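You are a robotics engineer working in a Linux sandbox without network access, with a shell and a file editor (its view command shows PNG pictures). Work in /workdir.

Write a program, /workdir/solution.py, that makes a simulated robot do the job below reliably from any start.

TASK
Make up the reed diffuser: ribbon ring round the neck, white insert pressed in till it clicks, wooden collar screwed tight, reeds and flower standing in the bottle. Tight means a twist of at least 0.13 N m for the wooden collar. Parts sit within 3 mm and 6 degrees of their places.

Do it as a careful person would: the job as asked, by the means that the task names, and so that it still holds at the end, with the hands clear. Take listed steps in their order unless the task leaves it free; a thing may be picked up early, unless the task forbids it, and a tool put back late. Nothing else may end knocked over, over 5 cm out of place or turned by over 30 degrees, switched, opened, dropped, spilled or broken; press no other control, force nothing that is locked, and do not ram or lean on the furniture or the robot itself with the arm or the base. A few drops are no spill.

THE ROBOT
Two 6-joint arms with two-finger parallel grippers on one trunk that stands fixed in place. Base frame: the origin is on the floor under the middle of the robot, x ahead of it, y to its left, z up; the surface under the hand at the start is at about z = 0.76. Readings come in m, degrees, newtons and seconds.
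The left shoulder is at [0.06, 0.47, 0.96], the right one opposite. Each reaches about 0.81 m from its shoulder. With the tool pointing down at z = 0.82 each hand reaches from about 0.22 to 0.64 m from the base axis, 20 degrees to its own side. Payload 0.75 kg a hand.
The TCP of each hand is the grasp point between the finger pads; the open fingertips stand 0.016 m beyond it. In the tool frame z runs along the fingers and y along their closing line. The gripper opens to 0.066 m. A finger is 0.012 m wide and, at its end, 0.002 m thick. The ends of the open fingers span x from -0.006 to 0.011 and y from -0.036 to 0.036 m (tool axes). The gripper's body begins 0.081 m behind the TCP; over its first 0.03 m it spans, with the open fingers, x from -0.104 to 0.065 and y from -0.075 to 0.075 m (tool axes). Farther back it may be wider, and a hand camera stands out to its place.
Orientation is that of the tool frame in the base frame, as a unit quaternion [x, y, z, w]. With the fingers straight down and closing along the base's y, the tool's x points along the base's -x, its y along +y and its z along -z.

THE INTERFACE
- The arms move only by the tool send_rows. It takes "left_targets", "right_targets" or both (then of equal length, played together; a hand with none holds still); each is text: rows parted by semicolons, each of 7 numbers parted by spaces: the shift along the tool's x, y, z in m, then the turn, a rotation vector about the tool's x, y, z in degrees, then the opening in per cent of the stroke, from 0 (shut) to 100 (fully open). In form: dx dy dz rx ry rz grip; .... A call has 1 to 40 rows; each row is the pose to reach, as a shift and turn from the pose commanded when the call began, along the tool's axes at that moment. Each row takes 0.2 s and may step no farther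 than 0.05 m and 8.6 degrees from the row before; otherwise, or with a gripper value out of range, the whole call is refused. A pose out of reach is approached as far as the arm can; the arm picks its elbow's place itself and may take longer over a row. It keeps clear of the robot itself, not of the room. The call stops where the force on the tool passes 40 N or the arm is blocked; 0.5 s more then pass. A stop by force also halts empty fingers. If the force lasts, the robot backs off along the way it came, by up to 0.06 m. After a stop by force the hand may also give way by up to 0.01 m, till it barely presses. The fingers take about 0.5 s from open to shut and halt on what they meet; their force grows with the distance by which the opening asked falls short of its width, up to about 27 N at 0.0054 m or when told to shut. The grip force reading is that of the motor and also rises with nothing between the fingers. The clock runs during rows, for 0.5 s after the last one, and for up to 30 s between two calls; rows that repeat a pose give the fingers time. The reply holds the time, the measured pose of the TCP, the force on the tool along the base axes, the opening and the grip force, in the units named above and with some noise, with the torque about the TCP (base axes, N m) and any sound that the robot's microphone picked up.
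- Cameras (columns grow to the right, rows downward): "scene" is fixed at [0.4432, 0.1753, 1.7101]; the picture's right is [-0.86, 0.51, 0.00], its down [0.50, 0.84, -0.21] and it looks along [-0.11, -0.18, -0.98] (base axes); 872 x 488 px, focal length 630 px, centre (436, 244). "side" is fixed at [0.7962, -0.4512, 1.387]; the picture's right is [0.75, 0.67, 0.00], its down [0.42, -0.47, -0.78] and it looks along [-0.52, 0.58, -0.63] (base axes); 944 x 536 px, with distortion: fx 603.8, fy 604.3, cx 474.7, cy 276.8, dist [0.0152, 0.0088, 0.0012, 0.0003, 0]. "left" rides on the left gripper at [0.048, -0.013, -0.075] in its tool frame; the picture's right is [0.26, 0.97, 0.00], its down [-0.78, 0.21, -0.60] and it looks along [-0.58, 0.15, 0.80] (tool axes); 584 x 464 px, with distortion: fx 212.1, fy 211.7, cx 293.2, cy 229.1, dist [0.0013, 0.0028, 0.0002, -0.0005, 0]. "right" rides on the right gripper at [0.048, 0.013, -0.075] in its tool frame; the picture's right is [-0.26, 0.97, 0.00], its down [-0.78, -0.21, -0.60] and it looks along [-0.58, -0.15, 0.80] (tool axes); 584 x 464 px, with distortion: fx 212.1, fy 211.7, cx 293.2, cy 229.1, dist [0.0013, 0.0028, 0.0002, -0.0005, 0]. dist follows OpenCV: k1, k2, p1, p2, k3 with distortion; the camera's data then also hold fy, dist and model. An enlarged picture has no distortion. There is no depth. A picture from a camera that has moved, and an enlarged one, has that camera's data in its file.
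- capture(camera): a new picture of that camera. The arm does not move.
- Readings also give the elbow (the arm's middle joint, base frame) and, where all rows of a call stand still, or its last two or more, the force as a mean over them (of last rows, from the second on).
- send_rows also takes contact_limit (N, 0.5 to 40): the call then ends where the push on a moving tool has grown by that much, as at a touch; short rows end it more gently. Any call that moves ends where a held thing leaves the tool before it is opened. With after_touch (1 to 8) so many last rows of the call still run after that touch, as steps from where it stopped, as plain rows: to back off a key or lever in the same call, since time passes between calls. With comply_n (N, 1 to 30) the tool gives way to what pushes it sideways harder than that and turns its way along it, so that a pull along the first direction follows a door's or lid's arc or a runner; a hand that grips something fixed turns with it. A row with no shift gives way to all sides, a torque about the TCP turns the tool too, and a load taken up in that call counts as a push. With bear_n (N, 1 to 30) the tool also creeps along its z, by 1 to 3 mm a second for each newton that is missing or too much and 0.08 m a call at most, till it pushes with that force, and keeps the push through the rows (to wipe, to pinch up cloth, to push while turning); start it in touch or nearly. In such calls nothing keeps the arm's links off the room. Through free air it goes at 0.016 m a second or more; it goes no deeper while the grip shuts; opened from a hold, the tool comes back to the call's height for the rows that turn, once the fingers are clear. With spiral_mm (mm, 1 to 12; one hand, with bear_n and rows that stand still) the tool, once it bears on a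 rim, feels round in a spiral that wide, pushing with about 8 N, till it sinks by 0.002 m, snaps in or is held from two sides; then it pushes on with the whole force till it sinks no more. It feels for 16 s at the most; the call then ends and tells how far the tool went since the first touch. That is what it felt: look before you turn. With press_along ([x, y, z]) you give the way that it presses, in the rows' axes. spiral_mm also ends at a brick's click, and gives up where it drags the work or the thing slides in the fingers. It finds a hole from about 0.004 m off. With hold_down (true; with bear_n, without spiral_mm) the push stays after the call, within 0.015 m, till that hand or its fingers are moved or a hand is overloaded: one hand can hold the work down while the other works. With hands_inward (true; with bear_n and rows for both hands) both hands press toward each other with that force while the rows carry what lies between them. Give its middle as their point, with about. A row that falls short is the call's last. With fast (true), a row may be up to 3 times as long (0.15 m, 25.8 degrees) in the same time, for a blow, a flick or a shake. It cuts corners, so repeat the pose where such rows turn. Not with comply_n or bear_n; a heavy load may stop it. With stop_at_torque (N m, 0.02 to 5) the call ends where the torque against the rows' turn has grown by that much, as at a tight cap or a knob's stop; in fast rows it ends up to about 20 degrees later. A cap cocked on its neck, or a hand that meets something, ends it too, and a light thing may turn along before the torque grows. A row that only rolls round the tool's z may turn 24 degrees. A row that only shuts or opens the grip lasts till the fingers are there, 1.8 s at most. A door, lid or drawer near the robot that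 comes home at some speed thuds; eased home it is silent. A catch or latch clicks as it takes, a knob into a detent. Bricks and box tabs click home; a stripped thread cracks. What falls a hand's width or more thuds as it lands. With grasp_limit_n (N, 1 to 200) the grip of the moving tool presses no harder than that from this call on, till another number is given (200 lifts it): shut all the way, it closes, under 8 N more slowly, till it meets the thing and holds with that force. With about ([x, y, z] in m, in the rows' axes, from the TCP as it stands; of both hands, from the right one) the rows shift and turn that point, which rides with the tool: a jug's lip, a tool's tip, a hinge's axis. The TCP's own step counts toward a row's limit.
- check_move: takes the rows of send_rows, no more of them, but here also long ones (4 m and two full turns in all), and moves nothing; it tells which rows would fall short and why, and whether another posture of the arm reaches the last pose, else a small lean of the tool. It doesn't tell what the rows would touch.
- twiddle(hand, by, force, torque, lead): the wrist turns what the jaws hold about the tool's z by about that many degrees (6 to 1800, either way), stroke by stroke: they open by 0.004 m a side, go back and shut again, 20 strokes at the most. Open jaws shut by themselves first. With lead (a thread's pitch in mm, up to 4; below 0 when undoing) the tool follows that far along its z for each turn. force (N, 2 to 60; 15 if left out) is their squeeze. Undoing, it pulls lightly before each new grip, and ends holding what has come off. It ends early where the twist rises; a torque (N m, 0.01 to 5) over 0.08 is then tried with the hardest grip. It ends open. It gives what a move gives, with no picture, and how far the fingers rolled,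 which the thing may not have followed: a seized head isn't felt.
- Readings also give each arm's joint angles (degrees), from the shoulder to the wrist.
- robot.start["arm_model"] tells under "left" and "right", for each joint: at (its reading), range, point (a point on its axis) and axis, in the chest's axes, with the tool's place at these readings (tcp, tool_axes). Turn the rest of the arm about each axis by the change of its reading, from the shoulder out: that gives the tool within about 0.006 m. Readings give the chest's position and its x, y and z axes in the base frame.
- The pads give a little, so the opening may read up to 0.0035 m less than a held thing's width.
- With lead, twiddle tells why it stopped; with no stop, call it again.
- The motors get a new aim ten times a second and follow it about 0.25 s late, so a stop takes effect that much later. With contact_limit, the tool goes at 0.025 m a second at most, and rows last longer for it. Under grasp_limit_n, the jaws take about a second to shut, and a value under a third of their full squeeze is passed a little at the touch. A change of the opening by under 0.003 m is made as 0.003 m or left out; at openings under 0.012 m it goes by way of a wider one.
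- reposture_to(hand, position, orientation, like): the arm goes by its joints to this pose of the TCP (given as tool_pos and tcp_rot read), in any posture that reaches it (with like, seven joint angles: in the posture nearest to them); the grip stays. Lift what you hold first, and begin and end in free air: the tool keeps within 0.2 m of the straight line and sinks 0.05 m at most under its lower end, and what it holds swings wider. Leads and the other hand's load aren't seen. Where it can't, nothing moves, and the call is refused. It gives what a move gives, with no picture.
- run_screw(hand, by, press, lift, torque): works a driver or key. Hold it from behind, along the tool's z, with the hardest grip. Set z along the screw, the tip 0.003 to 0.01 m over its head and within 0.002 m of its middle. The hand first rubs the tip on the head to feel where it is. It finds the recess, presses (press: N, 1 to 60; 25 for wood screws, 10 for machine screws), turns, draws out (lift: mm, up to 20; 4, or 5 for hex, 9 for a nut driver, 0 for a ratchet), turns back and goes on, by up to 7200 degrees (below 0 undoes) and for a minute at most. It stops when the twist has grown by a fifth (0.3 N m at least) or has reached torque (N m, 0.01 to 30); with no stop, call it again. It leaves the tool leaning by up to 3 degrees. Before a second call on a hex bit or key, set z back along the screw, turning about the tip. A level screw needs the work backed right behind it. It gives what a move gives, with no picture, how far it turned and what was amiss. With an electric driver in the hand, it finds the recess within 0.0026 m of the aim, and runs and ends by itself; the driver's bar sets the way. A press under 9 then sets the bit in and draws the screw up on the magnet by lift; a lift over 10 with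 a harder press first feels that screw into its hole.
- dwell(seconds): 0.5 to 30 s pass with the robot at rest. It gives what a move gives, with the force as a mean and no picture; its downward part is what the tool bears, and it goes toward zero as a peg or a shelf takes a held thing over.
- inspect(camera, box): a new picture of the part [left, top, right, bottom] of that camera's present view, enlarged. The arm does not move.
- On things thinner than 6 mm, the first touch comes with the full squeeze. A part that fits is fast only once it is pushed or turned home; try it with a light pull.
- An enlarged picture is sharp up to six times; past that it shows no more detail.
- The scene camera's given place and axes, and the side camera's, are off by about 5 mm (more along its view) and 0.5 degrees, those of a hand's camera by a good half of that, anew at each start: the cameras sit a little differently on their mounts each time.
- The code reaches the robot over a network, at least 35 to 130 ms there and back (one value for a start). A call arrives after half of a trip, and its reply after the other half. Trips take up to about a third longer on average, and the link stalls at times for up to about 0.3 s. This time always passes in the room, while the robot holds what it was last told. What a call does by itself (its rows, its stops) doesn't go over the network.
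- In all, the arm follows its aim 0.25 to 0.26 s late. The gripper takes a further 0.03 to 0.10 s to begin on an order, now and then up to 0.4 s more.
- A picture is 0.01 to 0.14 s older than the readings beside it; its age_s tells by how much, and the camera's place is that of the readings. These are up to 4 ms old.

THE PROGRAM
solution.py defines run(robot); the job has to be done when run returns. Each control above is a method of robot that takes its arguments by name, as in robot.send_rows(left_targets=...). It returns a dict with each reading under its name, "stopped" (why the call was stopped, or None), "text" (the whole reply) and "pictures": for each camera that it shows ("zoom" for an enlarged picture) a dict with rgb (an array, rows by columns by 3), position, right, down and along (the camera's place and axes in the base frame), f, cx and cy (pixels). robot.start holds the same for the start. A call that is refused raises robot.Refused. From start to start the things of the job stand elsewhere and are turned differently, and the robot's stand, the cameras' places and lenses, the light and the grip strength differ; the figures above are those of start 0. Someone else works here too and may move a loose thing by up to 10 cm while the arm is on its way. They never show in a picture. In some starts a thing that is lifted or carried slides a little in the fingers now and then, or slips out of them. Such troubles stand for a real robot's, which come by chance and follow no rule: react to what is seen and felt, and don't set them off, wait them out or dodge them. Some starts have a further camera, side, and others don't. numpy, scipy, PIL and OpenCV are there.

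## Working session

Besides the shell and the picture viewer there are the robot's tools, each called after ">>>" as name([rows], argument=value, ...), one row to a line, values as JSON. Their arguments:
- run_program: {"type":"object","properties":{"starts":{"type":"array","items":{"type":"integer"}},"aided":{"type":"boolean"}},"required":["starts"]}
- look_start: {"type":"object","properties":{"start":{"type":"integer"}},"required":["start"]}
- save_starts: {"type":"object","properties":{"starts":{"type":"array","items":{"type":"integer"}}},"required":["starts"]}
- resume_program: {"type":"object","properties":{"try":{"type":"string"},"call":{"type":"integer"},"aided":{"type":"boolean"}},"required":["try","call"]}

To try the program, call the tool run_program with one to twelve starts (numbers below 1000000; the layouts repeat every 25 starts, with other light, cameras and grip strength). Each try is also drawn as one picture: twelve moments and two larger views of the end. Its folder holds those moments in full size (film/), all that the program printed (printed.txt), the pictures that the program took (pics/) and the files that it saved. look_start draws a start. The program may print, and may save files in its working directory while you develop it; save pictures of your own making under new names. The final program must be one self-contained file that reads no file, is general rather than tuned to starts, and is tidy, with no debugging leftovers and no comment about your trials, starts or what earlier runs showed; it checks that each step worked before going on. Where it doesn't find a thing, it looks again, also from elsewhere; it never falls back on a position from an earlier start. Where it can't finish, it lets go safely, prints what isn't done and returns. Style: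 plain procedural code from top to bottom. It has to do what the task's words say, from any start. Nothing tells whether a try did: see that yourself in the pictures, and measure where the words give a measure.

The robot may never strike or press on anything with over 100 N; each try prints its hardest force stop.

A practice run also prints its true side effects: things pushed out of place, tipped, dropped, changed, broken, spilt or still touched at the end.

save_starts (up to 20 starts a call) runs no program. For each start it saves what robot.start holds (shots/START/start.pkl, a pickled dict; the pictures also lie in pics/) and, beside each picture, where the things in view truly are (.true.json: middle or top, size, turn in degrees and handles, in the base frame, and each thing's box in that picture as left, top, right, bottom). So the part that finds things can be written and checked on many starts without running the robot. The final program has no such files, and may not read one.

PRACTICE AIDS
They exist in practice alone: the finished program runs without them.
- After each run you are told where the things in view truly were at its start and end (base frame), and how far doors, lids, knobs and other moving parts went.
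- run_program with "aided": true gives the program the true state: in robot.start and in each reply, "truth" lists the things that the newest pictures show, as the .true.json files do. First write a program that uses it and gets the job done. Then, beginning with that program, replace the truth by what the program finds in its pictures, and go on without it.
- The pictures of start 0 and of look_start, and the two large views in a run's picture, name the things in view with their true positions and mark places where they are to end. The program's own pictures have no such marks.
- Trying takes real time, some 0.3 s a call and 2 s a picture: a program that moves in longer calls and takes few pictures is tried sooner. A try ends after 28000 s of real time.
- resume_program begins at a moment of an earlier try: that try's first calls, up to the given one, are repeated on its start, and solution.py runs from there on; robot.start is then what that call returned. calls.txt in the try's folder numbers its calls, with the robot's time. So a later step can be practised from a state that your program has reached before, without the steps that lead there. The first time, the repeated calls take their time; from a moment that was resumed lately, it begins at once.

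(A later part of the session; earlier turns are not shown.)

View /workdir/v/a.png

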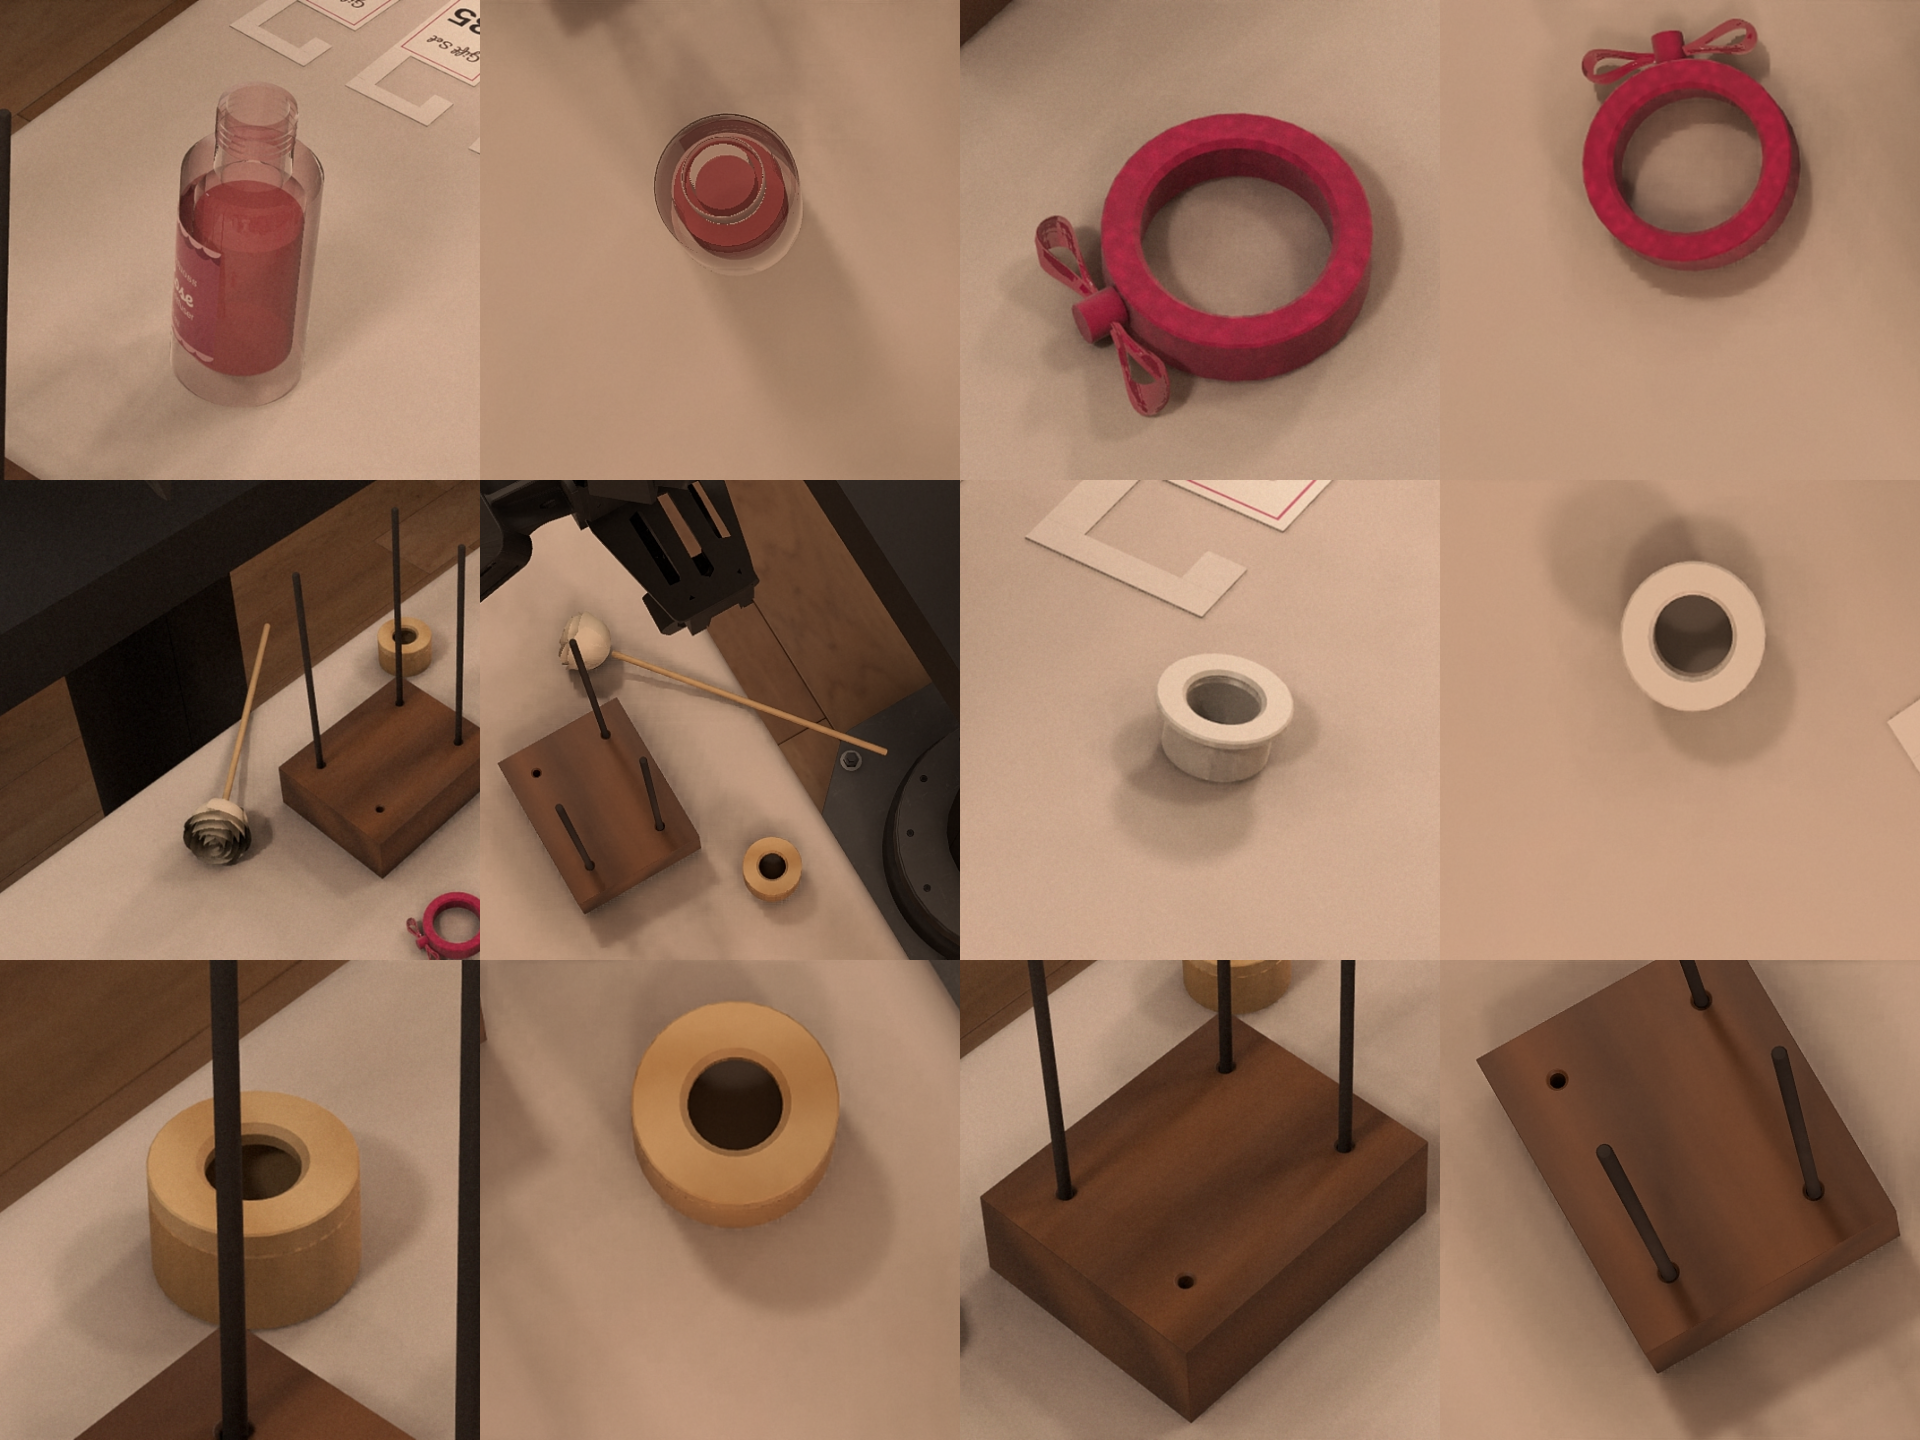

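View /workdir/runs/002_start0/film.png

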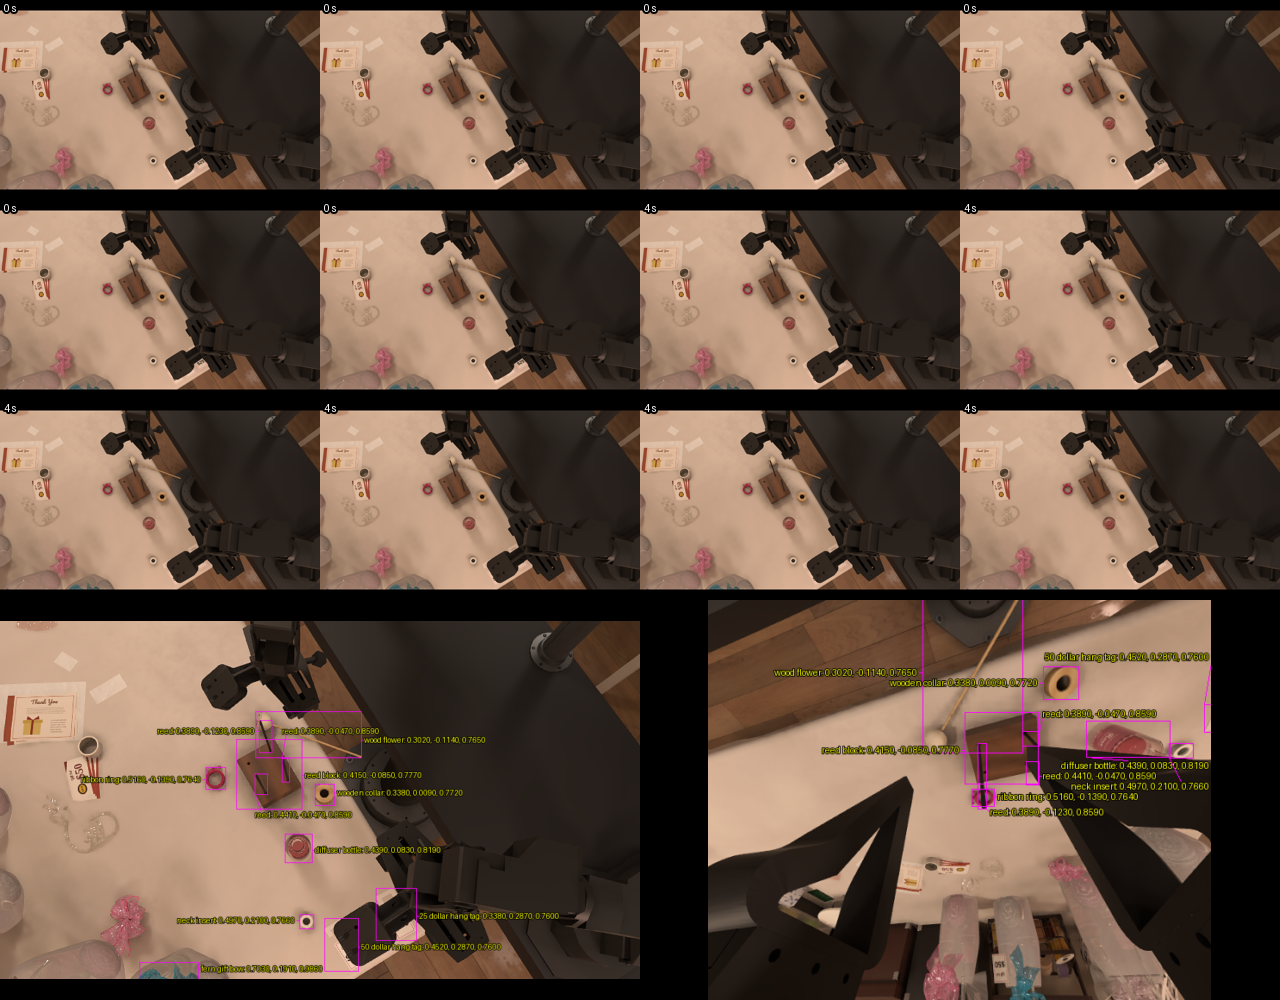

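```bash
cd /workdir; cat > camerr.py <<'E'
import pickle, json, numpy as np, cv2
from scipy.optimize import least_squares
from scipy.spatial.transform import Rotation as Ro
np.set_printoptions(precision=1,suppress=True,linewidth=200)
def pts(t):
    c=np.array(t['centre']); s=t['size']; a=np.linspace(0,2*np.pi,48)
    n=t['name']
    if n=='wooden collar':
        return np.vstack([c+np.c_[.0195*np.cos(a),.0195*np.sin(a),z+0*a] for z in(-.012,.012)])
    if n=='neck insert':
        return np.vstack([c+np.c_[r*np.cos(a),r*np.sin(a),z+0*a] for r,z in((.0105,-.006),(.013,.007))])
    if n=='reed block':
        R=Ro.from_euler('z',t['yaw'],degrees=True).as_matrix()
        return c+np.array([[x,y,z] for x in(-1,1) for y in(-1,1) for z in(-1,1)])*np.array(s)/2@R.T
for s in range(20):
    st=pickle.load(open(f'shots/{s}/start.pkl','rb'))
    for cam in('left','right'):
        p=st['pictures'][cam]; R=np.c_[p['right'],p['down'],p['along']]
        T=[t for t in json.load(open(f'shots/{s}/pics/000_{cam}.true.json'))['things'] if 'box' in t and t['name'] in('wooden collar','neck insert','reed block')]
        o=[]
        for t in T:
            q=(pts(t)-p['position'])@R
            uv=q[:,:2]/q[:,2:]*p['f']+[p['cx'],p['cy']]
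            o.append((t['name'][-6:],np.r_[uv.min(0),uv.max(0)]-t['box']))
        print(s,cam,*[f'{a} {b}' for a,b in o])
E
python3 camerr.py
```

```text
0 left insert [ 3.9 11.8  4.2 11.4] collar [18.7 27.5 13.  21.7]  block [14.8 30.5 12.3 14.7]
0 right insert [-15.4   0.8 -18.4   1.6] collar [ -9.4   0.3 -10.1   0.7]  block [-8.1 -0.1 -8.  -1.3]
1 left collar [-29.5 -29.    4.6 -24.8]
1 right insert [ 5.3  0.4  5.4 -0. ] collar [ 6.  18.1 22.7 16.1]  block [ 4.   6.   5.4 38.4]
2 left insert [-0.  20.5 -1.4 17.9] collar [-12.6  18.  -15.6  17.8]  block [-3.6 23.6 -9.8 12.9]
2 right insert [ 15.5 -11.6  15.9 -10.5] collar [ 37.1 -68.9  51.5 -41.1]  block [ 17.9 -35.4  34.6 -14.1]
3 left insert [-6.3 -5.2 -6.3 -5. ]  block [-14.7  -5.   -5.5  26.1]
3 right collar [-1.3 -5.  -1.1 -5.2]  block [-3.8 -5.5 -2.2 -2.8]
4 left insert [ 3.5 -2.6  3.8 -2.5] collar [ 6.8 -2.7  4.8 -2.7]  block [ 4.5 -3.1 10.2 22.3]
4 right insert [-7.2 -2.6 -6.6 -2.7] collar [-4.2 -2.2 -5.5 -1.7]  block [-4.2 -3.8  4.3 -3.5]
5 left insert [-1.5 -4.6 -0.7  0.2] collar [-0.5  0.3  0.2  0.6]  block [-64.3 -17.2   1.9  -7.2]
5 right insert [-22.5   5.6 -25.    7.1] collar [-54.2  -3.2 -10.   12.1]  block [-20.8  24.3 -27.4   9.4]
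6 left insert [ 9.4 26.   7.3 21.9] collar [-4.  22.9 -5.3 21.3]  block [-1.8 18.1 -1.7 44.9]
6 right insert [ 0.3 -0.6 -0.7 -0.7] collar [-20.3  29.9  14.6  26.5]  block [ -8.3  -0.8 -10.3   5.3]
7 left insert [  3.8 -12.    4.4  -9.9] collar [ 2.4 -9.   3.3 -8.5]  block [  2.9 -33.9   4.1  -8.9]
7 right insert [-7.5 -7.7 -7.9 -7.4] collar [-2.  -7.2 -2.8 -6.8]  block [-3.5 -6.2 -6.8 -3.6]
8 left insert [-7.6 10.  -6.1  8.7] collar [-6.9  5.5 -6.2  6. ]  block [-13.9 -12.3 -10.2   7.7]
8 right insert [10.7 -6.5 10.8 -4.9] collar [14.9 -5.4 17.1 -4.1]  block [ 12.8 -10.2  14.7  -7.3]
9 left insert [10.8 13.3  9.6 11.6] collar [ 6.7 11.8  6.1 12.6]  block [-24.9  15.6  14.5  15.5]
9 right insert [  0.9 -11.2   1.6  -9.3] collar [  2.8 -20.1   3.4 -17.1]  block [-0.6 -7.5  0.7 -4.7]
10 left insert [  9.1 -12.1   9.9 -10.6] collar [ 12.5 -22.1   9.7 -13.2]  block [  8.6 -12.3   5.5   0.1]
10 right insert [-16.3  17.6 -18.9  14.1] collar [ -9.8  18.6 -12.1  15.9]  block [-4.2  9.8 -3.6 10. ]
11 left insert [-3.   5.1 -3.   4.9] collar [ 8.3 -0.5  7.7 -1. ]  block [ 9.8 23.4  6.1 15.6]
11 right insert [0.6 4.9 0.3 4.1] collar [1.5 2.8 0.7 3.7]  block [1.9 3.5 1.8 1.8]
12 left insert [-1.4 -3.7  0.   7.1] collar [-2.3  1.4 -2.6  1.1]  block [ 12.8 -18.4   1.9  -6.2]
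12 right insert [-2.4 10.8 -2.5 10.2] collar [-6.2 13.1 -8.4 10.6]  block [ 2.6 21.8 -2.2 12.3]
13 left insert [-13.8 -13.1 -11.7 -11.5] collar [ -2.1 -15.3   0.1 -11.3]  block [-25.7 -35.4 -11.1 -13.4]
13 right insert [13.7 -6.7 14.4 -6.4]  block [ 15.4 -15.   18.1  -7.1]
14 left insert [ 0.1 -0.7 -0.5  0.1]  block [ 0.  11.4  0.5  8.9]
14 right insert [17.3  7.1 18.9  7.5] collar [11.6  2.7 12.   2.5]  block [16.4  0.6 12.8 -2.5]
15 left insert [ 1.4 -0.3  2.9  0.6]  block [ 5.3  0.6  5.1 28. ]
15 right  block [10.2 -8.3 15.2 27.5]
16 left insert [22.1  9.5 19.6  8.7] collar [-10.7  -3.7   7.9   7.3]  block [18.1 24.8 15.9  9.6]
16 right insert [-11.1   2.9 -11.2   2.9]  block [-6.7  7.2 -8.9  3.5]
17 left insert [-4.   2.  -3.9  2.1] collar [-17.5  -0.1  -4.7   2.2]  block [-0.1  2.5 -2.9 10.1]
17 right insert [-8.9 -2.4 -9.2 -2.3] collar [ -9.9  -2.6 -10.8  14.5]  block [-4.9 -2.9 -6.2 -4.1]
18 left insert [-15.5  -9.7 -14.   -8. ] collar [-5.3 -6.4 -5.5 -6.1]  block [-11.1 -10.5  -9.2  -6. ]
18 right insert [ 0.  -5.2 -0.8 -4.2]  block [-0.4 -6.   1.9 -4.1]
19 left insert [5.3 8.9 4.2 8.7] collar [ 7.3 12.3  5.7 12.2]  block [27.3 23.5  9.8 14.8]
19 right collar [ 2.8 10.   3.3 12.2]  block [6.3 9.5 4.5 8.4]
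```

```bash
mkdir -p /workdir/dev; cd /workdir; cat > dev/lib0.py <<'E'
import numpy as np, cv2, json, pickle
from scipy.spatial.transform import Rotation as Rot
np.set_printoptions(precision=4,suppress=True,linewidth=200)
S={}
LOG=[]
def note(r):
    for k,v in r.items():
        if k not in('pictures','text'): S[k]=v
    return r
def pose(h):
    return np.array(S[h+'_tool_pos']), Rot.from_quat(S[h+'_tcp_rot']).as_matrix()
def down(yaw=0,tilt=0):
    "tool z down, leaning so that the fingers point along heading yaw by tilt"
    return (Rot.from_euler('z',yaw,degrees=True)*Rot.from_euler('y',180-tilt,degrees=True)).as_matrix()
def rows(dp,rv,grip,step=0.03,ang=7,hold=0):
    n=int(max(1,np.ceil(np.linalg.norm(dp)/step),np.ceil(np.linalg.norm(rv)/ang)))
    out=[np.r_[dp*k/n,rv*k/n,grip] for k in range(1,n+1)]
    out+=out[-1:]*hold
    return ';'.join(' '.join(f'{v:.5f}' for v in r) for r in out)
G={'left':100,'right':100}
def go(robot,h,p,R=None,step=0.03,hold=0,**kw):
    p0,R0=pose(h)
    if R is None: R=R0
    dp=R0.T@(np.array(p)-p0); rv=Rot.from_matrix(R0.T@R).as_rotvec(degrees=True)
    r=note(robot.send_rows(**{h+'_targets':rows(dp,rv,G[h],step,hold=hold)},**kw))
    p1,R1=pose(h)
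    print(h,'go err mm',np.round((p1-p)*1000,1),'deg',np.round(Rot.from_matrix(R1@R.T).as_rotvec(degrees=True),2),'F',S[h+'_wrist_force'],S[h+'_joint angles'],r['stopped'],S['time_s'])
    return r
def grip(robot,h,g,**kw):
    G[h]=g
    r=note(robot.send_rows(**{h+'_targets':rows(np.zeros(3),np.zeros(3),g,hold=1)},**kw))
    print(h,'grip',g,S[h+'_opening'],S[h+'_gripper_force'],r['stopped'])
    return r
def truth(name,r=None):
    return [t for t in (r or S)['truth'] if t['name']==name]
def proj(p, X):
    d=np.array(X)-p['position']
    z=d@p['along']
    return p['cx']+p['f']*(d@p['right'])/z, p['cy']+p['f']*(d@p['down'])/z, z
def snap(robot,cam,tag=''):
    r=note(robot.capture(camera=cam)); p=r['pictures'][cam]
    LOG.append((tag,cam,p,dict(S)))
    return p
def zoom(robot,cam,box,tag=''):
    r=note(robot.inspect(camera=cam,box=[int(b) for b in box])); p=r['pictures']['zoom']
    LOG.append((tag,cam+'zoom',p,dict(S)))
    return p
def save():
    pickle.dump(LOG,open('log.pkl','wb'))
E
cat > dev/e1.py <<'E'
def run(robot):
    note(robot.start)
    h='left'
    c=np.array([0.44,0.2,0.93])
    R=down(0)
    for k in range(4): go(robot,h,c,R)
    print(robot.send_rows(left_targets='0 0 0 0 0 0 100')['text'])
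    rng=np.random.default_rng(0)
    for size in (0.02,0.005,0.002,0.001):
        for j in range(3):
            d=rng.normal(size=3); d*=size/np.linalg.norm(d); c=c+d
            print('target step',d*1000)
            for k in range(4): go(robot,h,c,R)
    print('ramp')
    for ax in range(3):
      for sg in (1,-1):
        p0,_=pose(h); o=[]
        for k in range(8):
            d=np.zeros(3); d[ax]=sg*0.0005
            note(robot.send_rows(left_targets=rows(d,np.zeros(3),100)))
            o.append(R.T@(pose(h)[0]-p0)*1000)
        print(ax,sg,np.round(np.array(o).T,1), S['left_wrist_force'])
E
cat dev/lib0.py dev/e1.py > solution.py
```

```text
(no output)
```

>>> run_program(starts=[0], aided=true)

```text
start 0: the program ran to its end; ended at 82 s after 101 calls; force stops 0; side effects: none; picture: runs/003_start0/film.png
truly, at the start (base frame, m): diffuser bottle middle [0.439, 0.083, 0.819], turned -46.0 degrees; ribbon ring middle [0.516, -0.139, 0.764], turned -17.0 degrees; reed middle [0.389, -0.047, 0.859], turned -90.0 degrees; reed middle [0.389, -0.123, 0.859], turned -90.0 degrees; reed middle [0.441, -0.047, 0.859], turned -90.0 degrees; wood flower middle [0.302, -0.114, 0.765], turned 39.0 degrees; neck insert middle [0.497, 0.21, 0.766], turned -7.0 degrees; wooden collar middle [0.338, 0.009, 0.772], turned 29.0 degrees; reed block middle [0.415, -0.085, 0.777], turned -90.0 degrees; 25 dollar hang tag middle [0.338, 0.287, 0.76], turned 177.0 degrees; 35 dollar hang tag middle [0.395, 0.287, 0.76], turned 180.0 degrees; 50 dollar hang tag middle [0.452, 0.287, 0.76], turned -177.0 degrees; fern gift bow middle [0.703, 0.191, 0.986], turned -88.0 degrees; fern gift bag front handle middle [0.721, 0.195, 1.003], turned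 -88.0 degrees; fern gift bag back handle middle [0.767, 0.2, 1.009], turned -90.0 degrees; bottle cap middle [0.744, 0.234, 0.914], turned -83.0 degrees
truly, at the end (base frame, m): diffuser bottle middle [0.439, 0.083, 0.819], turned -46.0 degrees; ribbon ring middle [0.516, -0.139, 0.764], turned -17.0 degrees; reed middle [0.389, -0.047, 0.859], turned -90.0 degrees; reed middle [0.389, -0.123, 0.859], turned -90.0 degrees; reed middle [0.441, -0.047, 0.859], turned -90.0 degrees; wood flower middle [0.302, -0.114, 0.765], turned 39.0 degrees; neck insert middle [0.497, 0.21, 0.766], turned -7.0 degrees; wooden collar middle [0.338, 0.009, 0.772], turned 29.0 degrees; 50 dollar hang tag middle [0.452, 0.287, 0.76], turned -177.0 degrees; 35 dollar hang tag middle [0.395, 0.287, 0.76], turned 180.0 degrees; 25 dollar hang tag middle [0.338, 0.287, 0.76], turned 177.0 degrees; reed block middle [0.415, -0.085, 0.777], turned -90.0 degrees; fern gift bow middle [0.703, 0.191, 0.986], turned -88.0 degrees; packed bath pouf middle [0.696, 0.217, 0.815], turned -86.0 degrees; fern gift bag front handle middle [0.721, 0.195, 1.003], turned -88.0 degrees; bottle cap middle [0.744, 0.234, 0.914], turned -83.0 degrees

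target step [-0.8758 -0.4349  0.2092]
left go err mm [ 0.6 -0.7 -1.1] deg [0.34 0.   0.  ] F [-2.0, 2.2, 0.4] [36.1, 27.3, 0.0, 72.8, -0.3, 80.0, 36.0] None 34.9
left go err mm [-0.1 -1.4 -1.2] deg [0.11 0.11 0.  ] F [4.0, -3.0, 1.1] [36.1, 27.3, 0.0, 72.8, 0.0, 80.0, 36.0] None 35.7
left go err mm [ 0.1 -1.2 -1.2] deg [0.11 0.11 0.  ] F [4.6, -2.7, 0.0] [36.1, 27.3, 0.0, 72.8, 0.0, 80.0, 36.0] None 36.5
left go err mm [ 0.   0.7 -4.4] deg [0.   0.34 0.  ] F [10.2, -7.6, 0.6] [35.8, 27.3, 0.0, 73.5, 0.2, 79.5, 35.7] None 37.4
target step [-0.9677 -0.2005 -0.1526]
left go err mm [ 0.9  1.5 -0.2] deg [0. 0. 0.] F [11.1, -6.8, 0.5] [35.8, 26.8, 0.0, 73.5, 0.0, 79.7, 35.8] None 38.2
left go err mm [-0.3 -0.3 -0. ] deg [ 0.   -0.11  0.  ] F [7.4, -5.5, -0.5] [36.1, 26.8, 0.0, 73.5, 0.0, 79.7, 36.0] None 39.0
left go err mm [-0.4 -0.3  0.1] deg [ 0.   -0.11  0.  ] F [8.1, -5.2, 0.3] [36.1, 26.8, 0.0, 73.5, 0.0, 79.7, 36.0] None 39.8
left go err mm [-0.4 -0.3  0.2] deg [ 0.   -0.11  0.  ] F [8.5, -5.6, 0.5] [36.1, 26.8, 0.0, 73.5, 0.0, 79.7, 36.0] None 40.6
target step [0.7932 0.3148 0.5212]
left go err mm [-1.4  1.   2.1] deg [0.11 0.34 0.  ] F [-2.9, 1.9, -2.6] [35.9, 26.8, 0.0, 73.1, 0.1, 80.5, 35.8] None 41.6
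left go err mm [0.7 0.2 2. ] deg [-0.11 -0.34 -0.  ] F [0.6, -0.5, -0.5] [35.9, 26.7, 0.0, 73.1, -0.1, 79.9, 35.8] None 42.4
left go err mm [ 0.8 -0.8  2. ] deg [-0.34 -0.34 -0.  ] F [-1.0, -0.2, -1.6] [35.9, 26.7, 0.0, 73.1, 0.2, 79.7, 35.9] None 43.1
left go err mm [ 0.7 -0.7  2.1] deg [-0.34 -0.34 -0.  ] F [1.0, -0.5, -0.7] [35.9, 26.7, 0.0, 73.1, 0.2, 79.7, 35.9] None 44.0
ramp
0 1 [[0.1 0.2 0.7 0.8 1.8 2.4 2.5 3.7]
 [0.  0.1 0.5 0.5 1.1 0.4 0.4 1.2]
 [0.1 0.2 0.8 0.9 2.7 2.9 2.9 4.7]] [7.9, -5.7, 1.6]
0 -1 [[ 0.1  0.1 -0.  -0.1 -0.5 -0.6 -0.7 -0.8]
 [ 0.   0.   0.  -0.1 -0.1 -0.1 -0.2 -0.2]
 [-0.  -0.1 -0.2 -0.5 -0.4 -0.5 -0.7 -0.9]] [-5.8, 2.6, -2.3]
1 1 [[-0.  -0.1 -0.7 -0.8 -1.2 -1.2 -2.  -2. ]
 [-0.1 -0.1  0.7  0.7  1.3  1.3  2.   2.1]
 [-0.3 -0.5 -0.9 -1.  -0.5 -0.5 -0.8 -0.8]] [3.1, -2.8, 1.4]
1 -1 [[ 0.   0.1  0.1  0.2  0.1  0.1  0.3  0.1]
 [ 0.   0.1  0.1  0.1  0.1  0.  -0.4 -0.7]
 [ 0.  -0.  -0.  -0.1 -0.2 -0.3 -0.4 -1.3]] [-6.3, 3.7, -2.7]
2 1 [[-0.1 -0.1 -0.2 -0.3 -0.3 -0.5 -0.5 -0.5]
 [-0.1 -0.2 -0.2 -0.3 -0.4 -0.6 -0.7 -0.7]
 [-0.1 -0.2 -0.2 -0.2 -0.2 -0.1 -0.1 -0.1]] [-1.6, 1.3, 0.6]
2 -1 [[ 0.  -0.1 -0.1 -0.1  0.   0.   0.1  0.1]
 [ 0.  -0.1 -0.1 -0.1 -0.1 -0.1  0.  -0.1]
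 [ 0.1  0.1  0.2  0.2  0.2  0.2  0.2  0.1]] [-1.7, 1.3, -1.4]
```

```bash
cd /workdir; grep -n "go err\|target" runs/003_start0/printed.txt | head -50
```

```text
1:left go err mm [-3.3  0.1  1.6] deg [ 0.46  0.57 -0.11] F [-7.8, 4.7, 0.5] [35.7, 24.0, 0.0, 81.1, -0.1, 75.7, 35.6] None 1.9
2:left go err mm [ 1.9 -1.1  0.8] deg [-0.34 -0.34 -0.11] F [-3.3, 1.4, 0.1] [35.3, 24.2, 0.0, 81.0, 0.2, 74.3, 35.1] None 2.6
3:left go err mm [ 2.4 -1.3  0.7] deg [-0.46 -0.57  0.11] F [-0.2, 0.1, -0.3] [35.3, 24.2, 0.0, 81.1, 0.1, 74.1, 35.3] None 3.4
4:left go err mm [ 0.7 -0.1 -0.7] deg [-0.23 -0.11  0.11] F [2.4, -2.0, 0.9] [35.3, 24.2, 0.0, 81.4, 0.1, 74.3, 35.3] None 4.2
27:target step [ 3.7763 -3.9678 19.2353]
28:left go err mm [-2.   3.2 -2.3] deg [0.34 0.69 0.11] F [-7.8, 5.5, -1.3] [35.3, 24.3, 0.0, 77.8, 0.1, 78.9, 35.3] None 5.8
29:left go err mm [-0.3  1.3 -0.6] deg [0.23 0.34 0.11] F [-5.1, 3.3, -0.5] [35.4, 24.3, 0.0, 77.3, 0.1, 78.8, 35.4] None 6.6
30:left go err mm [-0.6  0.3 -0.2] deg [0.11 0.23 0.11] F [-6.2, 5.3, -1.8] [35.5, 24.3, 0.0, 77.2, 0.1, 78.7, 35.5] None 7.4
31:left go err mm [ 0.7 -0.6 -0.2] deg [-0.11 -0.23 -0.23] F [-2.7, 2.5, -0.5] [35.5, 24.3, 0.0, 77.2, 0.0, 78.3, 35.3] None 8.2
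32:target step [  3.2043 -16.3626  11.0453]
33:left go err mm [-0.2 -0.9  1. ] deg [-0.34 -0.57 -0.46] F [-8.2, 6.8, -2.3] [37.0, 25.9, 0.0, 72.2, -0.1, 81.2, 36.6] None 9.0
34:left go err mm [-0.2 -1.   0.1] deg [0.23 0.23 0.11] F [-7.1, 5.5, -1.6] [37.0, 26.7, 0.0, 71.2, -0.1, 82.4, 37.1] None 9.8
35:left go err mm [ 0.1 -1.3  0.1] deg [0.23 0.11 0.23] F [-1.2, -0.1, 1.0] [37.0, 26.7, 0.0, 71.2, -0.1, 82.3, 37.2] None 10.5
36:left go err mm [ 1.  -1.5 -0.6] deg [-0.   -0.23  0.23] F [4.1, -3.4, 2.7] [37.0, 26.7, 0.0, 71.3, -0.1, 81.9, 37.1] None 11.3
37:target step [14.8301 10.7709 -8.0034]
38:left go err mm [-0.7  3.6  3.7] deg [-0.34 -0.23 -0.23] F [-1.2, 1.3, 1.7] [34.5, 27.0, 0.0, 71.5, 0.1, 81.2, 34.3] None 12.1
39:left go err mm [-0.8  1.1 -2.8] deg [ 0.11  0.34 -0.23] F [-8.7, 5.6, -1.3] [34.7, 28.0, 0.0, 71.1, 0.2, 81.3, 34.4] None 12.9
40:left go err mm [-0.2 -0.6 -0.9] deg [-0.11  0.11  0.23] F [-7.9, 5.6, -2.7] [34.8, 28.0, 0.0, 70.7, 0.2, 81.3, 35.0] None 13.7
41:left go err mm [ 0.9 -0.2  1. ] deg [ 0.23 -0.11  0.23] F [-7.1, 5.8, -1.6] [34.9, 28.1, 0.0, 70.2, -0.2, 81.7, 35.1] None 14.5
42:target step [-4.4835 -2.2083  0.1464]
43:left go err mm [ 2.3 -1.5 -1.3] deg [ 0.34 -0.11 -0.34] F [6.0, -3.2, 2.5] [35.4, 28.1, 0.0, 70.6, -0.3, 81.4, 35.2] None 15.3
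44:left go err mm [-0.8 -0.3 -7.2] deg [0.34 0.57 0.  ] F [9.6, -6.3, 0.4] [35.4, 28.1, 0.0, 71.8, 0.0, 80.9, 35.4] None 16.1
45:left go err mm [-1.1 -0.8 -4.3] deg [0.11 0.46 0.  ] F [6.2, -5.5, -2.5] [35.4, 27.8, 0.0, 71.8, 0.2, 80.9, 35.3] None 16.9
46:left go err mm [-1.1  0.1  0.5] deg [ 0.    0.11 -0.11] F [7.3, -4.2, -1.6] [35.4, 27.2, 0.0, 71.8, 0.1, 81.1, 35.3] None 17.7
47:target step [-4.392  -0.4133 -2.3536]
48:left go err mm [2.5 1.2 2.3] deg [-0.11 -0.23 -0.11] F [10.7, -8.5, 0.2] [35.4, 26.8, 0.0, 72.5, 0.0, 80.5, 35.3] None 18.5
49:left go err mm [0.1 0.2 0.6] deg [-0.   -0.11  0.46] F [10.7, -7.4, 0.4] [35.7, 26.7, 0.0, 73.0, 0.0, 80.2, 36.1] None 19.3
50:left go err mm [-0.5 -0.3  0.3] deg [-0.11  0.11  0.11] F [9.5, -7.4, 0.9] [35.7, 26.7, 0.0, 73.1, 0.2, 80.2, 35.7] None 20.2
51:left go err mm [-0.5 -0.3  0.4] deg [-0.11  0.11 -0.  ] F [6.3, -4.9, 0.1] [35.7, 26.7, 0.0, 73.1, 0.2, 80.2, 35.6] None 21.0
52:target step [-3.7916 -2.8181 -1.6378]
53:left go err mm [ 1.   1.1 -1.1] deg [0.   0.11 0.  ] F [10.4, -7.9, 1.0] [36.0, 26.6, 0.0, 73.8, 0.1, 79.7, 36.0] None 21.8
54:left go err mm [-0.5 -0.6 -0.7] deg [0. 0. 0.] F [10.4, -6.9, -0.5] [36.3, 26.5, 0.0, 74.1, 0.0, 79.5, 36.2] None 22.6
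55:left go err mm [-0.4 -0.3 -0.2] deg [-0.11 -0.23 -0.11] F [5.8, -4.3, -2.4] [36.3, 26.3, 0.0, 74.2, -0.1, 79.3, 36.1] None 23.3
56:left go err mm [-1.   0.5 -0.1] deg [ 0.11 -0.11 -0.23] F [3.4, -2.2, -3.6] [36.3, 26.3, 0.0, 74.2, -0.1, 79.5, 36.1] None 24.1
57:target step [ 0.7297  1.8481 -0.2279]
58:left go err mm [-1.4 -0.8  0.4] deg [ 0.11 -0.11 -0.11] F [-1.5, 0.3, -3.6] [36.2, 26.3, 0.0, 74.2, -0.1, 79.5, 36.1] None 24.9
59:left go err mm [0.  0.8 1.2] deg [-0.11  0.    0.34] F [-1.8, 1.6, -3.0] [35.9, 26.3, 0.0, 74.0, 0.1, 79.7, 36.1] None 25.7
60:left go err mm [0.5 1.2 1.4] deg [-0.11 -0.11  0.11] F [-3.3, 2.2, -4.2] [35.8, 26.2, 0.0, 74.0, 0.0, 79.7, 35.9] None 26.6
61:left go err mm [0.5 0.5 2.2] deg [-0.11 -0.23 -0.  ] F [-4.8, 3.4, -1.6] [35.9, 26.2, 0.0, 73.9, 0.0, 79.7, 35.9] None 27.4
62:target step [ 1.752  -0.8529  0.4507]
63:left go err mm [ 0.1 -0.2  4.9] deg [-0.34 -0.46 -0.  ] F [-8.9, 5.5, -1.7] [36.0, 26.3, 0.0, 73.2, 0.0, 80.0, 36.0] None 28.3
64:left go err mm [ 0.4 -0.7  1. ] deg [0. 0. 0.] F [-6.5, 5.6, -1.1] [36.0, 26.9, 0.0, 73.0, 0.0, 80.2, 36.0] None 29.1
65:left go err mm [ 0.4 -0.7  0.9] deg [0. 0. 0.] F [-4.2, 2.6, 1.5] [36.0, 26.9, 0.0, 73.0, 0.0, 80.2, 36.0] None 29.9
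66:left go err mm [ 1.2 -1.   0.7] deg [-0.11 -0.34 -0.  ] F [2.1, -1.6, 3.2] [36.0, 26.9, 0.0, 73.0, 0.0, 79.9, 36.0] None 30.7
67:target step [ 1.5393  0.1602 -1.2668]
68:left go err mm [-1.1 -0.8 -0.3] deg [ 0.   -0.11  0.  ] F [1.3, -0.9, 2.2] [36.0, 26.9, 0.0, 73.4, 0.0, 79.6, 36.0] None 31.5
69:left go err mm [-0.9  0.2 -0.8] deg [ 0.    0.   -0.23] F [-5.4, 4.1, -0.7] [35.9, 27.0, 0.0, 73.4, 0.0, 79.7, 35.7] None 32.5
70:left go err mm [-0.4  2.3 -1.9] deg [0.23 0.69 0.  ] F [-8.4, 5.5, -2.1] [35.5, 27.3, 0.0, 73.1, 0.3, 80.4, 35.4] None 33.3
71:left go err mm [ 0.9  0.8 -1.1] deg [-0.11  0.23 -0.  ] F [-1.3, 0.9, -0.3] [35.6, 27.3, 0.0, 72.8, 0.2, 80.0, 35.5] None 34.1
72:target step [-0.8758 -0.4349  0.2092]
```

```bash
cd /workdir; cat > dev/kin.py <<'E'
SIDE={'left':-1.0,'right':1.0}
SH={'left':np.array([0.06,0.47,0.96]),'right':np.array([0.06,-0.47,0.96])}
UP=np.array([0.0595,0,0.3]); FORE=0.3; TOOL=0.1997
LIM=np.array([[-175,175],[-104,70],[2,178],[-175,175],[-105,126],[-175,175]],float)
def rz(a):
    c,s=np.cos(np.radians(a)),np.sin(np.radians(a)); return np.array([[c,-s,0],[s,c,0],[0,0,1]])
def ry(a):
    c,s=np.cos(np.radians(a)),np.sin(np.radians(a)); return np.array([[c,0,s],[0,1,0],[-s,0,c]])
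def fk(h,q):
    s=SIDE[h]; A=rz(s*q[0]); B=A@ry(q[1]+q[2]); R=B@rz(s*q[3])@ry(q[4])@rz(s*q[5])
    return SH[h]+A@ry(q[1])@UP+B[:,2]*FORE+R[:,2]*TOOL,R
def ik(h,p,R,flip=False):
    s=SIDE[h]; w=p-R[:,2]*TOOL-SH[h]; d=np.linalg.norm(w); L=np.linalg.norm(UP)
    c=(d*d-L*L-FORE**2)/(2*L*FORE)
    if abs(c)>1: return None
    e=np.arccos(c); o=np.arctan2(UP[0],UP[2])
    q1=np.degrees(np.arctan2(w[1],w[0]))
    q2=np.degrees(np.arctan2(np.hypot(w[0],w[1]),w[2])-np.arctan2(FORE*np.sin(e),L+FORE*c)-o)
    q3=np.degrees(e+o)
    M=(rz(q1)@ry(q2+q3)).T@R; f=-1 if flip else 1
    q5=f*np.degrees(np.arccos(np.clip(M[2,2],-1,1)))
    q4=np.degrees(np.arctan2(f*M[1,2],f*M[0,2])); q6=np.degrees(np.arctan2(f*M[2,1],-f*M[2,0]))
    return np.array([s*q1,q2,q3,s*q4,q5,s*q6])
def qread(h):
    return np.delete(S[h+'_joint angles'],2)
CMD={}
def path_rows(h,qs,grip=None):
    p0,R0=fk(h,CMD[h]); out=[]
    for q in qs:
        p,R=fk(h,q); out.append(np.r_[R0.T@(p-p0),Rot.from_matrix(R0.T@R).as_rotvec(degrees=True),G[h] if grip is None else grip])
    return ';'.join(' '.join(f'{v:.6f}' for v in r) for r in out)
def jsend(robot,h,qs,**kw):
    r=note(robot.send_rows(**{h+'_targets':path_rows(h,qs)},**kw)); CMD[h]=np.array(qs[-1]); return r
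def jline(h,a,b,step=0.03,ang=7):
    n=1
    while True:
        qs=[a+(b-a)*k/n for k in range(n+1)]; P=[fk(h,q) for q in qs]
        if all(np.linalg.norm(u[0]-v[0])<=step and np.degrees(Rot.from_matrix(u[1].T@v[1]).magnitude())<=ang for u,v in zip(P,P[1:])): return qs[1:]
        n+=1
def jgo(robot,h,q,step=0.03,hold=0,**kw):
    qs=jline(h,CMD[h],np.array(q),step); qs+=qs[-1:]*hold
    for i in range(0,len(qs),40): r=jsend(robot,h,qs[i:i+40],**kw)
    return r
def begin(robot):
    note(robot.start)
    for h in SIDE: CMD[h]=qread(h)
E
cat > dev/t1.py <<'E'
for s in range(20):
    st=pickle.load(open(f'shots/{s}/start.pkl','rb')); note(st)
    for h in SIDE:
        m=st['arm_model'][h]; q=np.delete(m['at'],2); p,R=fk(h,q)
        print(s,h,(p-np.array(m['tcp'])-st['chest position'])*1000,(p-pose(h)[0])*1000,Rot.from_matrix(R.T@pose(h)[1]).as_rotvec(degrees=True).round(2), abs(ik(h,p,R)-q).max().round(6), S[h+'_tcp_rot'])
E
cat dev/lib0.py dev/kin.py dev/t1.py > /tmp/t.py; python3 /tmp/t.py | head -14
cat > dev/e2.py <<'E'
def run(robot):
    begin(robot)
    h='left'
    q=ik(h,np.array([0.44,0.16,0.93]),down(-40))
    jgo(robot,h,q); print(q,qread(h))
    snap(robot,h,'first')
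    for j in range(6):
        o=[]
        seq=[0.15]*12+[-0.15]*24+[0.15]*12
        for k,d in enumerate(seq):
            q=CMD[h].copy(); q[j]+=d; jsend(robot,h,[q])
            o.append(np.r_[CMD[h],qread(h),S[h+'_tool_pos']])
            if k%3==2: snap(robot,h,f'j{j}'); LOG[-1][3]['cmd']=CMD[h].copy()
        o=np.array(o)
        print(j,'cmd',np.round(o[:,j]-o[-1,j],2)); print('read',np.round(o[:,6+j]-o[-1,j],2)); print('others',np.ptp(o[:,6:12],axis=0))
    save()
E
cat dev/lib0.py dev/kin.py dev/e2.py > solution.py
```

```text
0 left [-0.3099 -0.029   0.0578] [-0.2099 -0.029  -0.0422] [ 0.01 -0.1  -0.05] 0.0 [0.001, 1.0, 0.005, -0.005]
0 right [-0.2846 -0.043   0.1154] [ 0.0154 -0.143   0.1154] [-0.07 -0.12 -0.04] 0.0 [-0.003, 1.0, -0.005, -0.004]
1 left [-0.1305  0.0854  0.1246] [-0.2305  0.0854  0.0246] [ 0.   -0.07 -0.05] 0.0 [-0.002, 1.0, -0.008, -0.012]
1 right [-0.0844  0.0518  0.0995] [-0.0844  0.0518 -0.1005] [-0.05  0.03  0.05] 0.0 [-0.001, 1.0, -0.005, -0.004]
2 left [ 0.0951  0.0412 -0.0205] [-0.1049  0.0412  0.1795] [ 0.02 -0.03  0.01] 0.0 [0.002, 1.0, 0.006, -0.005]
2 right [ 0.1252 -0.0659  0.0874] [-0.1748 -0.1659  0.1874] [-0.01 -0.08 -0.03] 0.0 [-0.003, 1.0, -0.006, -0.004]
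3 left [-0.2473 -0.0526  0.0084] [-0.0473 -0.0526  0.1084] [ 0.   -0.1  -0.04] 0.0 [0.002, 1.0, 0.007, -0.005]
3 right [-0.2288 -0.1144  0.0082] [-0.0288  0.0856  0.2082] [-0.    0.01 -0.01] 0.0 [-0.002, 1.0, -0.007, -0.004]
4 left [-0.0219 -0.1081  0.0572] [-0.1219 -0.0081  0.0572] [ 0.02 -0.08 -0.04] 0.0 [0.001, 1.0, 0.006, -0.004]
4 right [-0.0135 -0.2472 -0.002 ] [-0.0135 -0.0472 -0.002 ] [-0.01 -0.1  -0.04] 0.0 [-0.003, 1.0, -0.005, -0.004]
5 left [-0.0787  0.0705  0.0642] [-0.1787  0.0705  0.0642] [-0.03 -0.11 -0.02] 0.0 [0.002, 1.0, 0.006, -0.004]
5 right [-0.0478 -0.0179  0.0497] [-0.1478 -0.0179 -0.0503] [ 0.05 -0.04  0.05] 0.0 [-0.003, 1.0, -0.004, -0.006]
6 left [-0.2221  0.0348 -0.1337] [-0.0221  0.1348 -0.0337] [-0.04 -0.13 -0.04] 0.0 [0.002, 1.0, 0.007, -0.003]
6 right [-0.1504 -0.0656 -0.2248] [-0.0504  0.1344  0.0752] [-0.02 -0.04  0.06] 0.0 [-0.001, 1.0, -0.005, -0.005]
```

>>> run_program(starts=[0], aided=true)

```text
start 0: the program ran to its end; ended at 241 s after 386 calls; force stops 0; side effects: none; picture: runs/004_start0/film.png
truly, at the start (base frame, m): diffuser bottle middle [0.439, 0.083, 0.819], turned -46.0 degrees; ribbon ring middle [0.516, -0.139, 0.764], turned -17.0 degrees; reed middle [0.389, -0.047, 0.859], turned -90.0 degrees; reed middle [0.389, -0.123, 0.859], turned -90.0 degrees; reed middle [0.441, -0.047, 0.859], turned -90.0 degrees; wood flower middle [0.302, -0.114, 0.765], turned 39.0 degrees; neck insert middle [0.497, 0.21, 0.766], turned -7.0 degrees; wooden collar middle [0.338, 0.009, 0.772], turned 29.0 degrees; reed block middle [0.415, -0.085, 0.777], turned -90.0 degrees; 25 dollar hang tag middle [0.338, 0.287, 0.76], turned 177.0 degrees; 35 dollar hang tag middle [0.395, 0.287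, 0.76], turned 180.0 degrees; 50 dollar hang tag middle [0.452, 0.287, 0.76], turned -177.0 degrees; fern gift bow middle [0.703, 0.191, 0.986], turned -88.0 degrees; fern gift bag front handle middle [0.721, 0.195, 1.003], turned -88.0 degrees; fern gift bag back handle middle [0.767, 0.2, 1.009], turned -90.0 degrees; bottle cap middle [0.744, 0.234, 0.914], turned -83.0 degrees
truly, at the end (base frame, m): diffuser bottle middle [0.439, 0.083, 0.819], turned -46.0 degrees; ribbon ring middle [0.516, -0.139, 0.764], turned -17.0 degrees; reed middle [0.389, -0.047, 0.859], turned -90.0 degrees; reed middle [0.389, -0.123, 0.859], turned -90.0 degrees; reed middle [0.441, -0.047, 0.859], turned -90.0 degrees; wood flower middle [0.302, -0.114, 0.765], turned 39.0 degrees; neck insert middle [0.497, 0.21, 0.766], turned -7.0 degrees; wooden collar middle [0.338, 0.009, 0.772], turned 29.0 degrees; 50 dollar hang tag middle [0.452, 0.287, 0.76], turned -177.0 degrees; 35 dollar hang tag middle [0.395, 0.287, 0.76], turned 180.0 degrees; 25 dollar hang tag middle [0.338, 0.287, 0.76], turned 177.0 degrees; reed block middle [0.415, -0.085, 0.777], turned -90.0 degrees; fern gift bow middle [0.703, 0.191, 0.986], turned -88.0 degrees; packed bath pouf middle [0.696, 0.217, 0.815], turned -86.0 degrees; fern gift bag front handle middle [0.721, 0.195, 1.003], turned -88.0 degrees; fern gift bag middle [0.736, 0.201, 0.861]
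.36 -0.36]
others [0.1 2.2 0.3 0.3 0.6 0.1]
2 cmd [ 0.15  0.3   0.45  0.6   0.75  0.9   1.05  1.2   1.35  1.5   1.65  1.8   1.65  1.5   1.35  1.2   1.05  0.9   0.75  0.6   0.45  0.3   0.15  0.   -0.15 -0.3  -0.45 -0.6  -0.75 -0.9  -1.05 -1.2  -1.35
 -1.5  -1.65 -1.8  -1.65 -1.5  -1.35 -1.2  -1.05 -0.9  -0.75 -0.6  -0.45 -0.3  -0.15  0.  ]
read [-0.36 -0.26 -0.06 -0.06  0.14  0.34  0.64  0.74  0.94  1.04  1.34  1.34  1.34  1.34  1.24  1.24  0.84  0.84  0.74  0.44  0.34  0.24 -0.06 -0.26 -0.36 -0.46 -0.66 -0.96 -1.06 -1.06 -1.36 -1.36 -1.66
 -1.86 -1.86 -2.26 -2.36 -2.16 -2.06 -1.96 -1.96 -1.66 -1.06 -1.06 -0.96 -0.96 -0.86 -0.56]
others [0.  0.4 3.7 0.2 0.7 0.2]
3 cmd [ 0.15  0.3   0.45  0.6   0.75  0.9   1.05  1.2   1.35  1.5   1.65  1.8   1.65  1.5   1.35  1.2   1.05  0.9   0.75  0.6   0.45  0.3   0.15 -0.   -0.15 -0.3  -0.45 -0.6  -0.75 -0.9  -1.05 -1.2  -1.35
 -1.5  -1.65 -1.8  -1.65 -1.5  -1.35 -1.2  -1.05 -0.9  -0.75 -0.6  -0.45 -0.3  -0.15  0.  ]
read [-0.  -0.   0.3  0.3  0.5  0.8  0.8  1.   1.   1.3  1.5  1.5  1.5  1.5  1.5  1.5  1.5  1.   1.   1.   0.3  0.3  0.3  0.3 -0.2 -0.2 -0.2 -0.3 -0.8 -0.8 -0.8 -1.4 -1.4 -1.4 -1.4 -1.4 -1.4 -1.4 -1.4
 -1.4 -1.2 -1.2 -0.9 -0.9 -0.6 -0.6 -0.4 -0.4]
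others [0.  0.1 0.1 2.9 0.3 0.3]
4 cmd [ 0.15  0.3   0.45  0.6   0.75  0.9   1.05  1.2   1.35  1.5   1.65  1.8   1.65  1.5   1.35  1.2   1.05  0.9   0.75  0.6   0.45  0.3   0.15  0.   -0.15 -0.3  -0.45 -0.6  -0.75 -0.9  -1.05 -1.2  -1.35
 -1.5  -1.65 -1.8  -1.65 -1.5  -1.35 -1.2  -1.05 -0.9  -0.75 -0.6  -0.45 -0.3  -0.15  0.  ]
read [ 0.31  0.31  0.31  0.81  0.81  0.81  0.81  1.01  1.71  1.71  1.71  2.01  2.01  2.01  1.91  1.91  1.91  1.31  1.31  1.31  1.21  1.21  0.61  0.51  0.31  0.31  0.31  0.21 -0.59 -0.59 -0.59 -0.59 -0.59
 -1.19 -1.19 -1.19 -1.19 -1.29 -0.99 -0.99 -0.99 -0.89 -0.89 -0.09  0.01  0.01  0.01  0.01]
others [0.1 0.1 0.2 0.4 3.3 0.1]
5 cmd [ 0.15  0.3   0.45  0.6   0.75  0.9   1.05  1.2   1.35  1.5   1.65  1.8   1.65  1.5   1.35  1.2   1.05  0.9   0.75  0.6   0.45  0.3   0.15  0.   -0.15 -0.3  -0.45 -0.6  -0.75 -0.9  -1.05 -1.2  -1.35
 -1.5  -1.65 -1.8  -1.65 -1.5  -1.35 -1.2  -1.05 -0.9  -0.75 -0.6  -0.45 -0.3  -0.15  0.  ]
read [-0.11  0.29  0.39  0.39  0.39  0.59  0.59  1.09  1.09  1.39  1.39  1.39  1.39  1.39  1.39  1.39  0.99  0.99  0.99  0.89  0.89  0.89  0.89 -0.11 -0.11 -0.11 -0.11 -0.41 -0.41 -0.41 -0.71 -0.71 -1.21
 -1.21 -1.51 -1.51 -1.51 -1.51 -1.51 -1.11 -1.01 -1.01 -1.01 -0.61 -0.51 -0.51 -0.31 -0.31]
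others [0.1 0.1 0.2 0.2 0.4 2.9]
```

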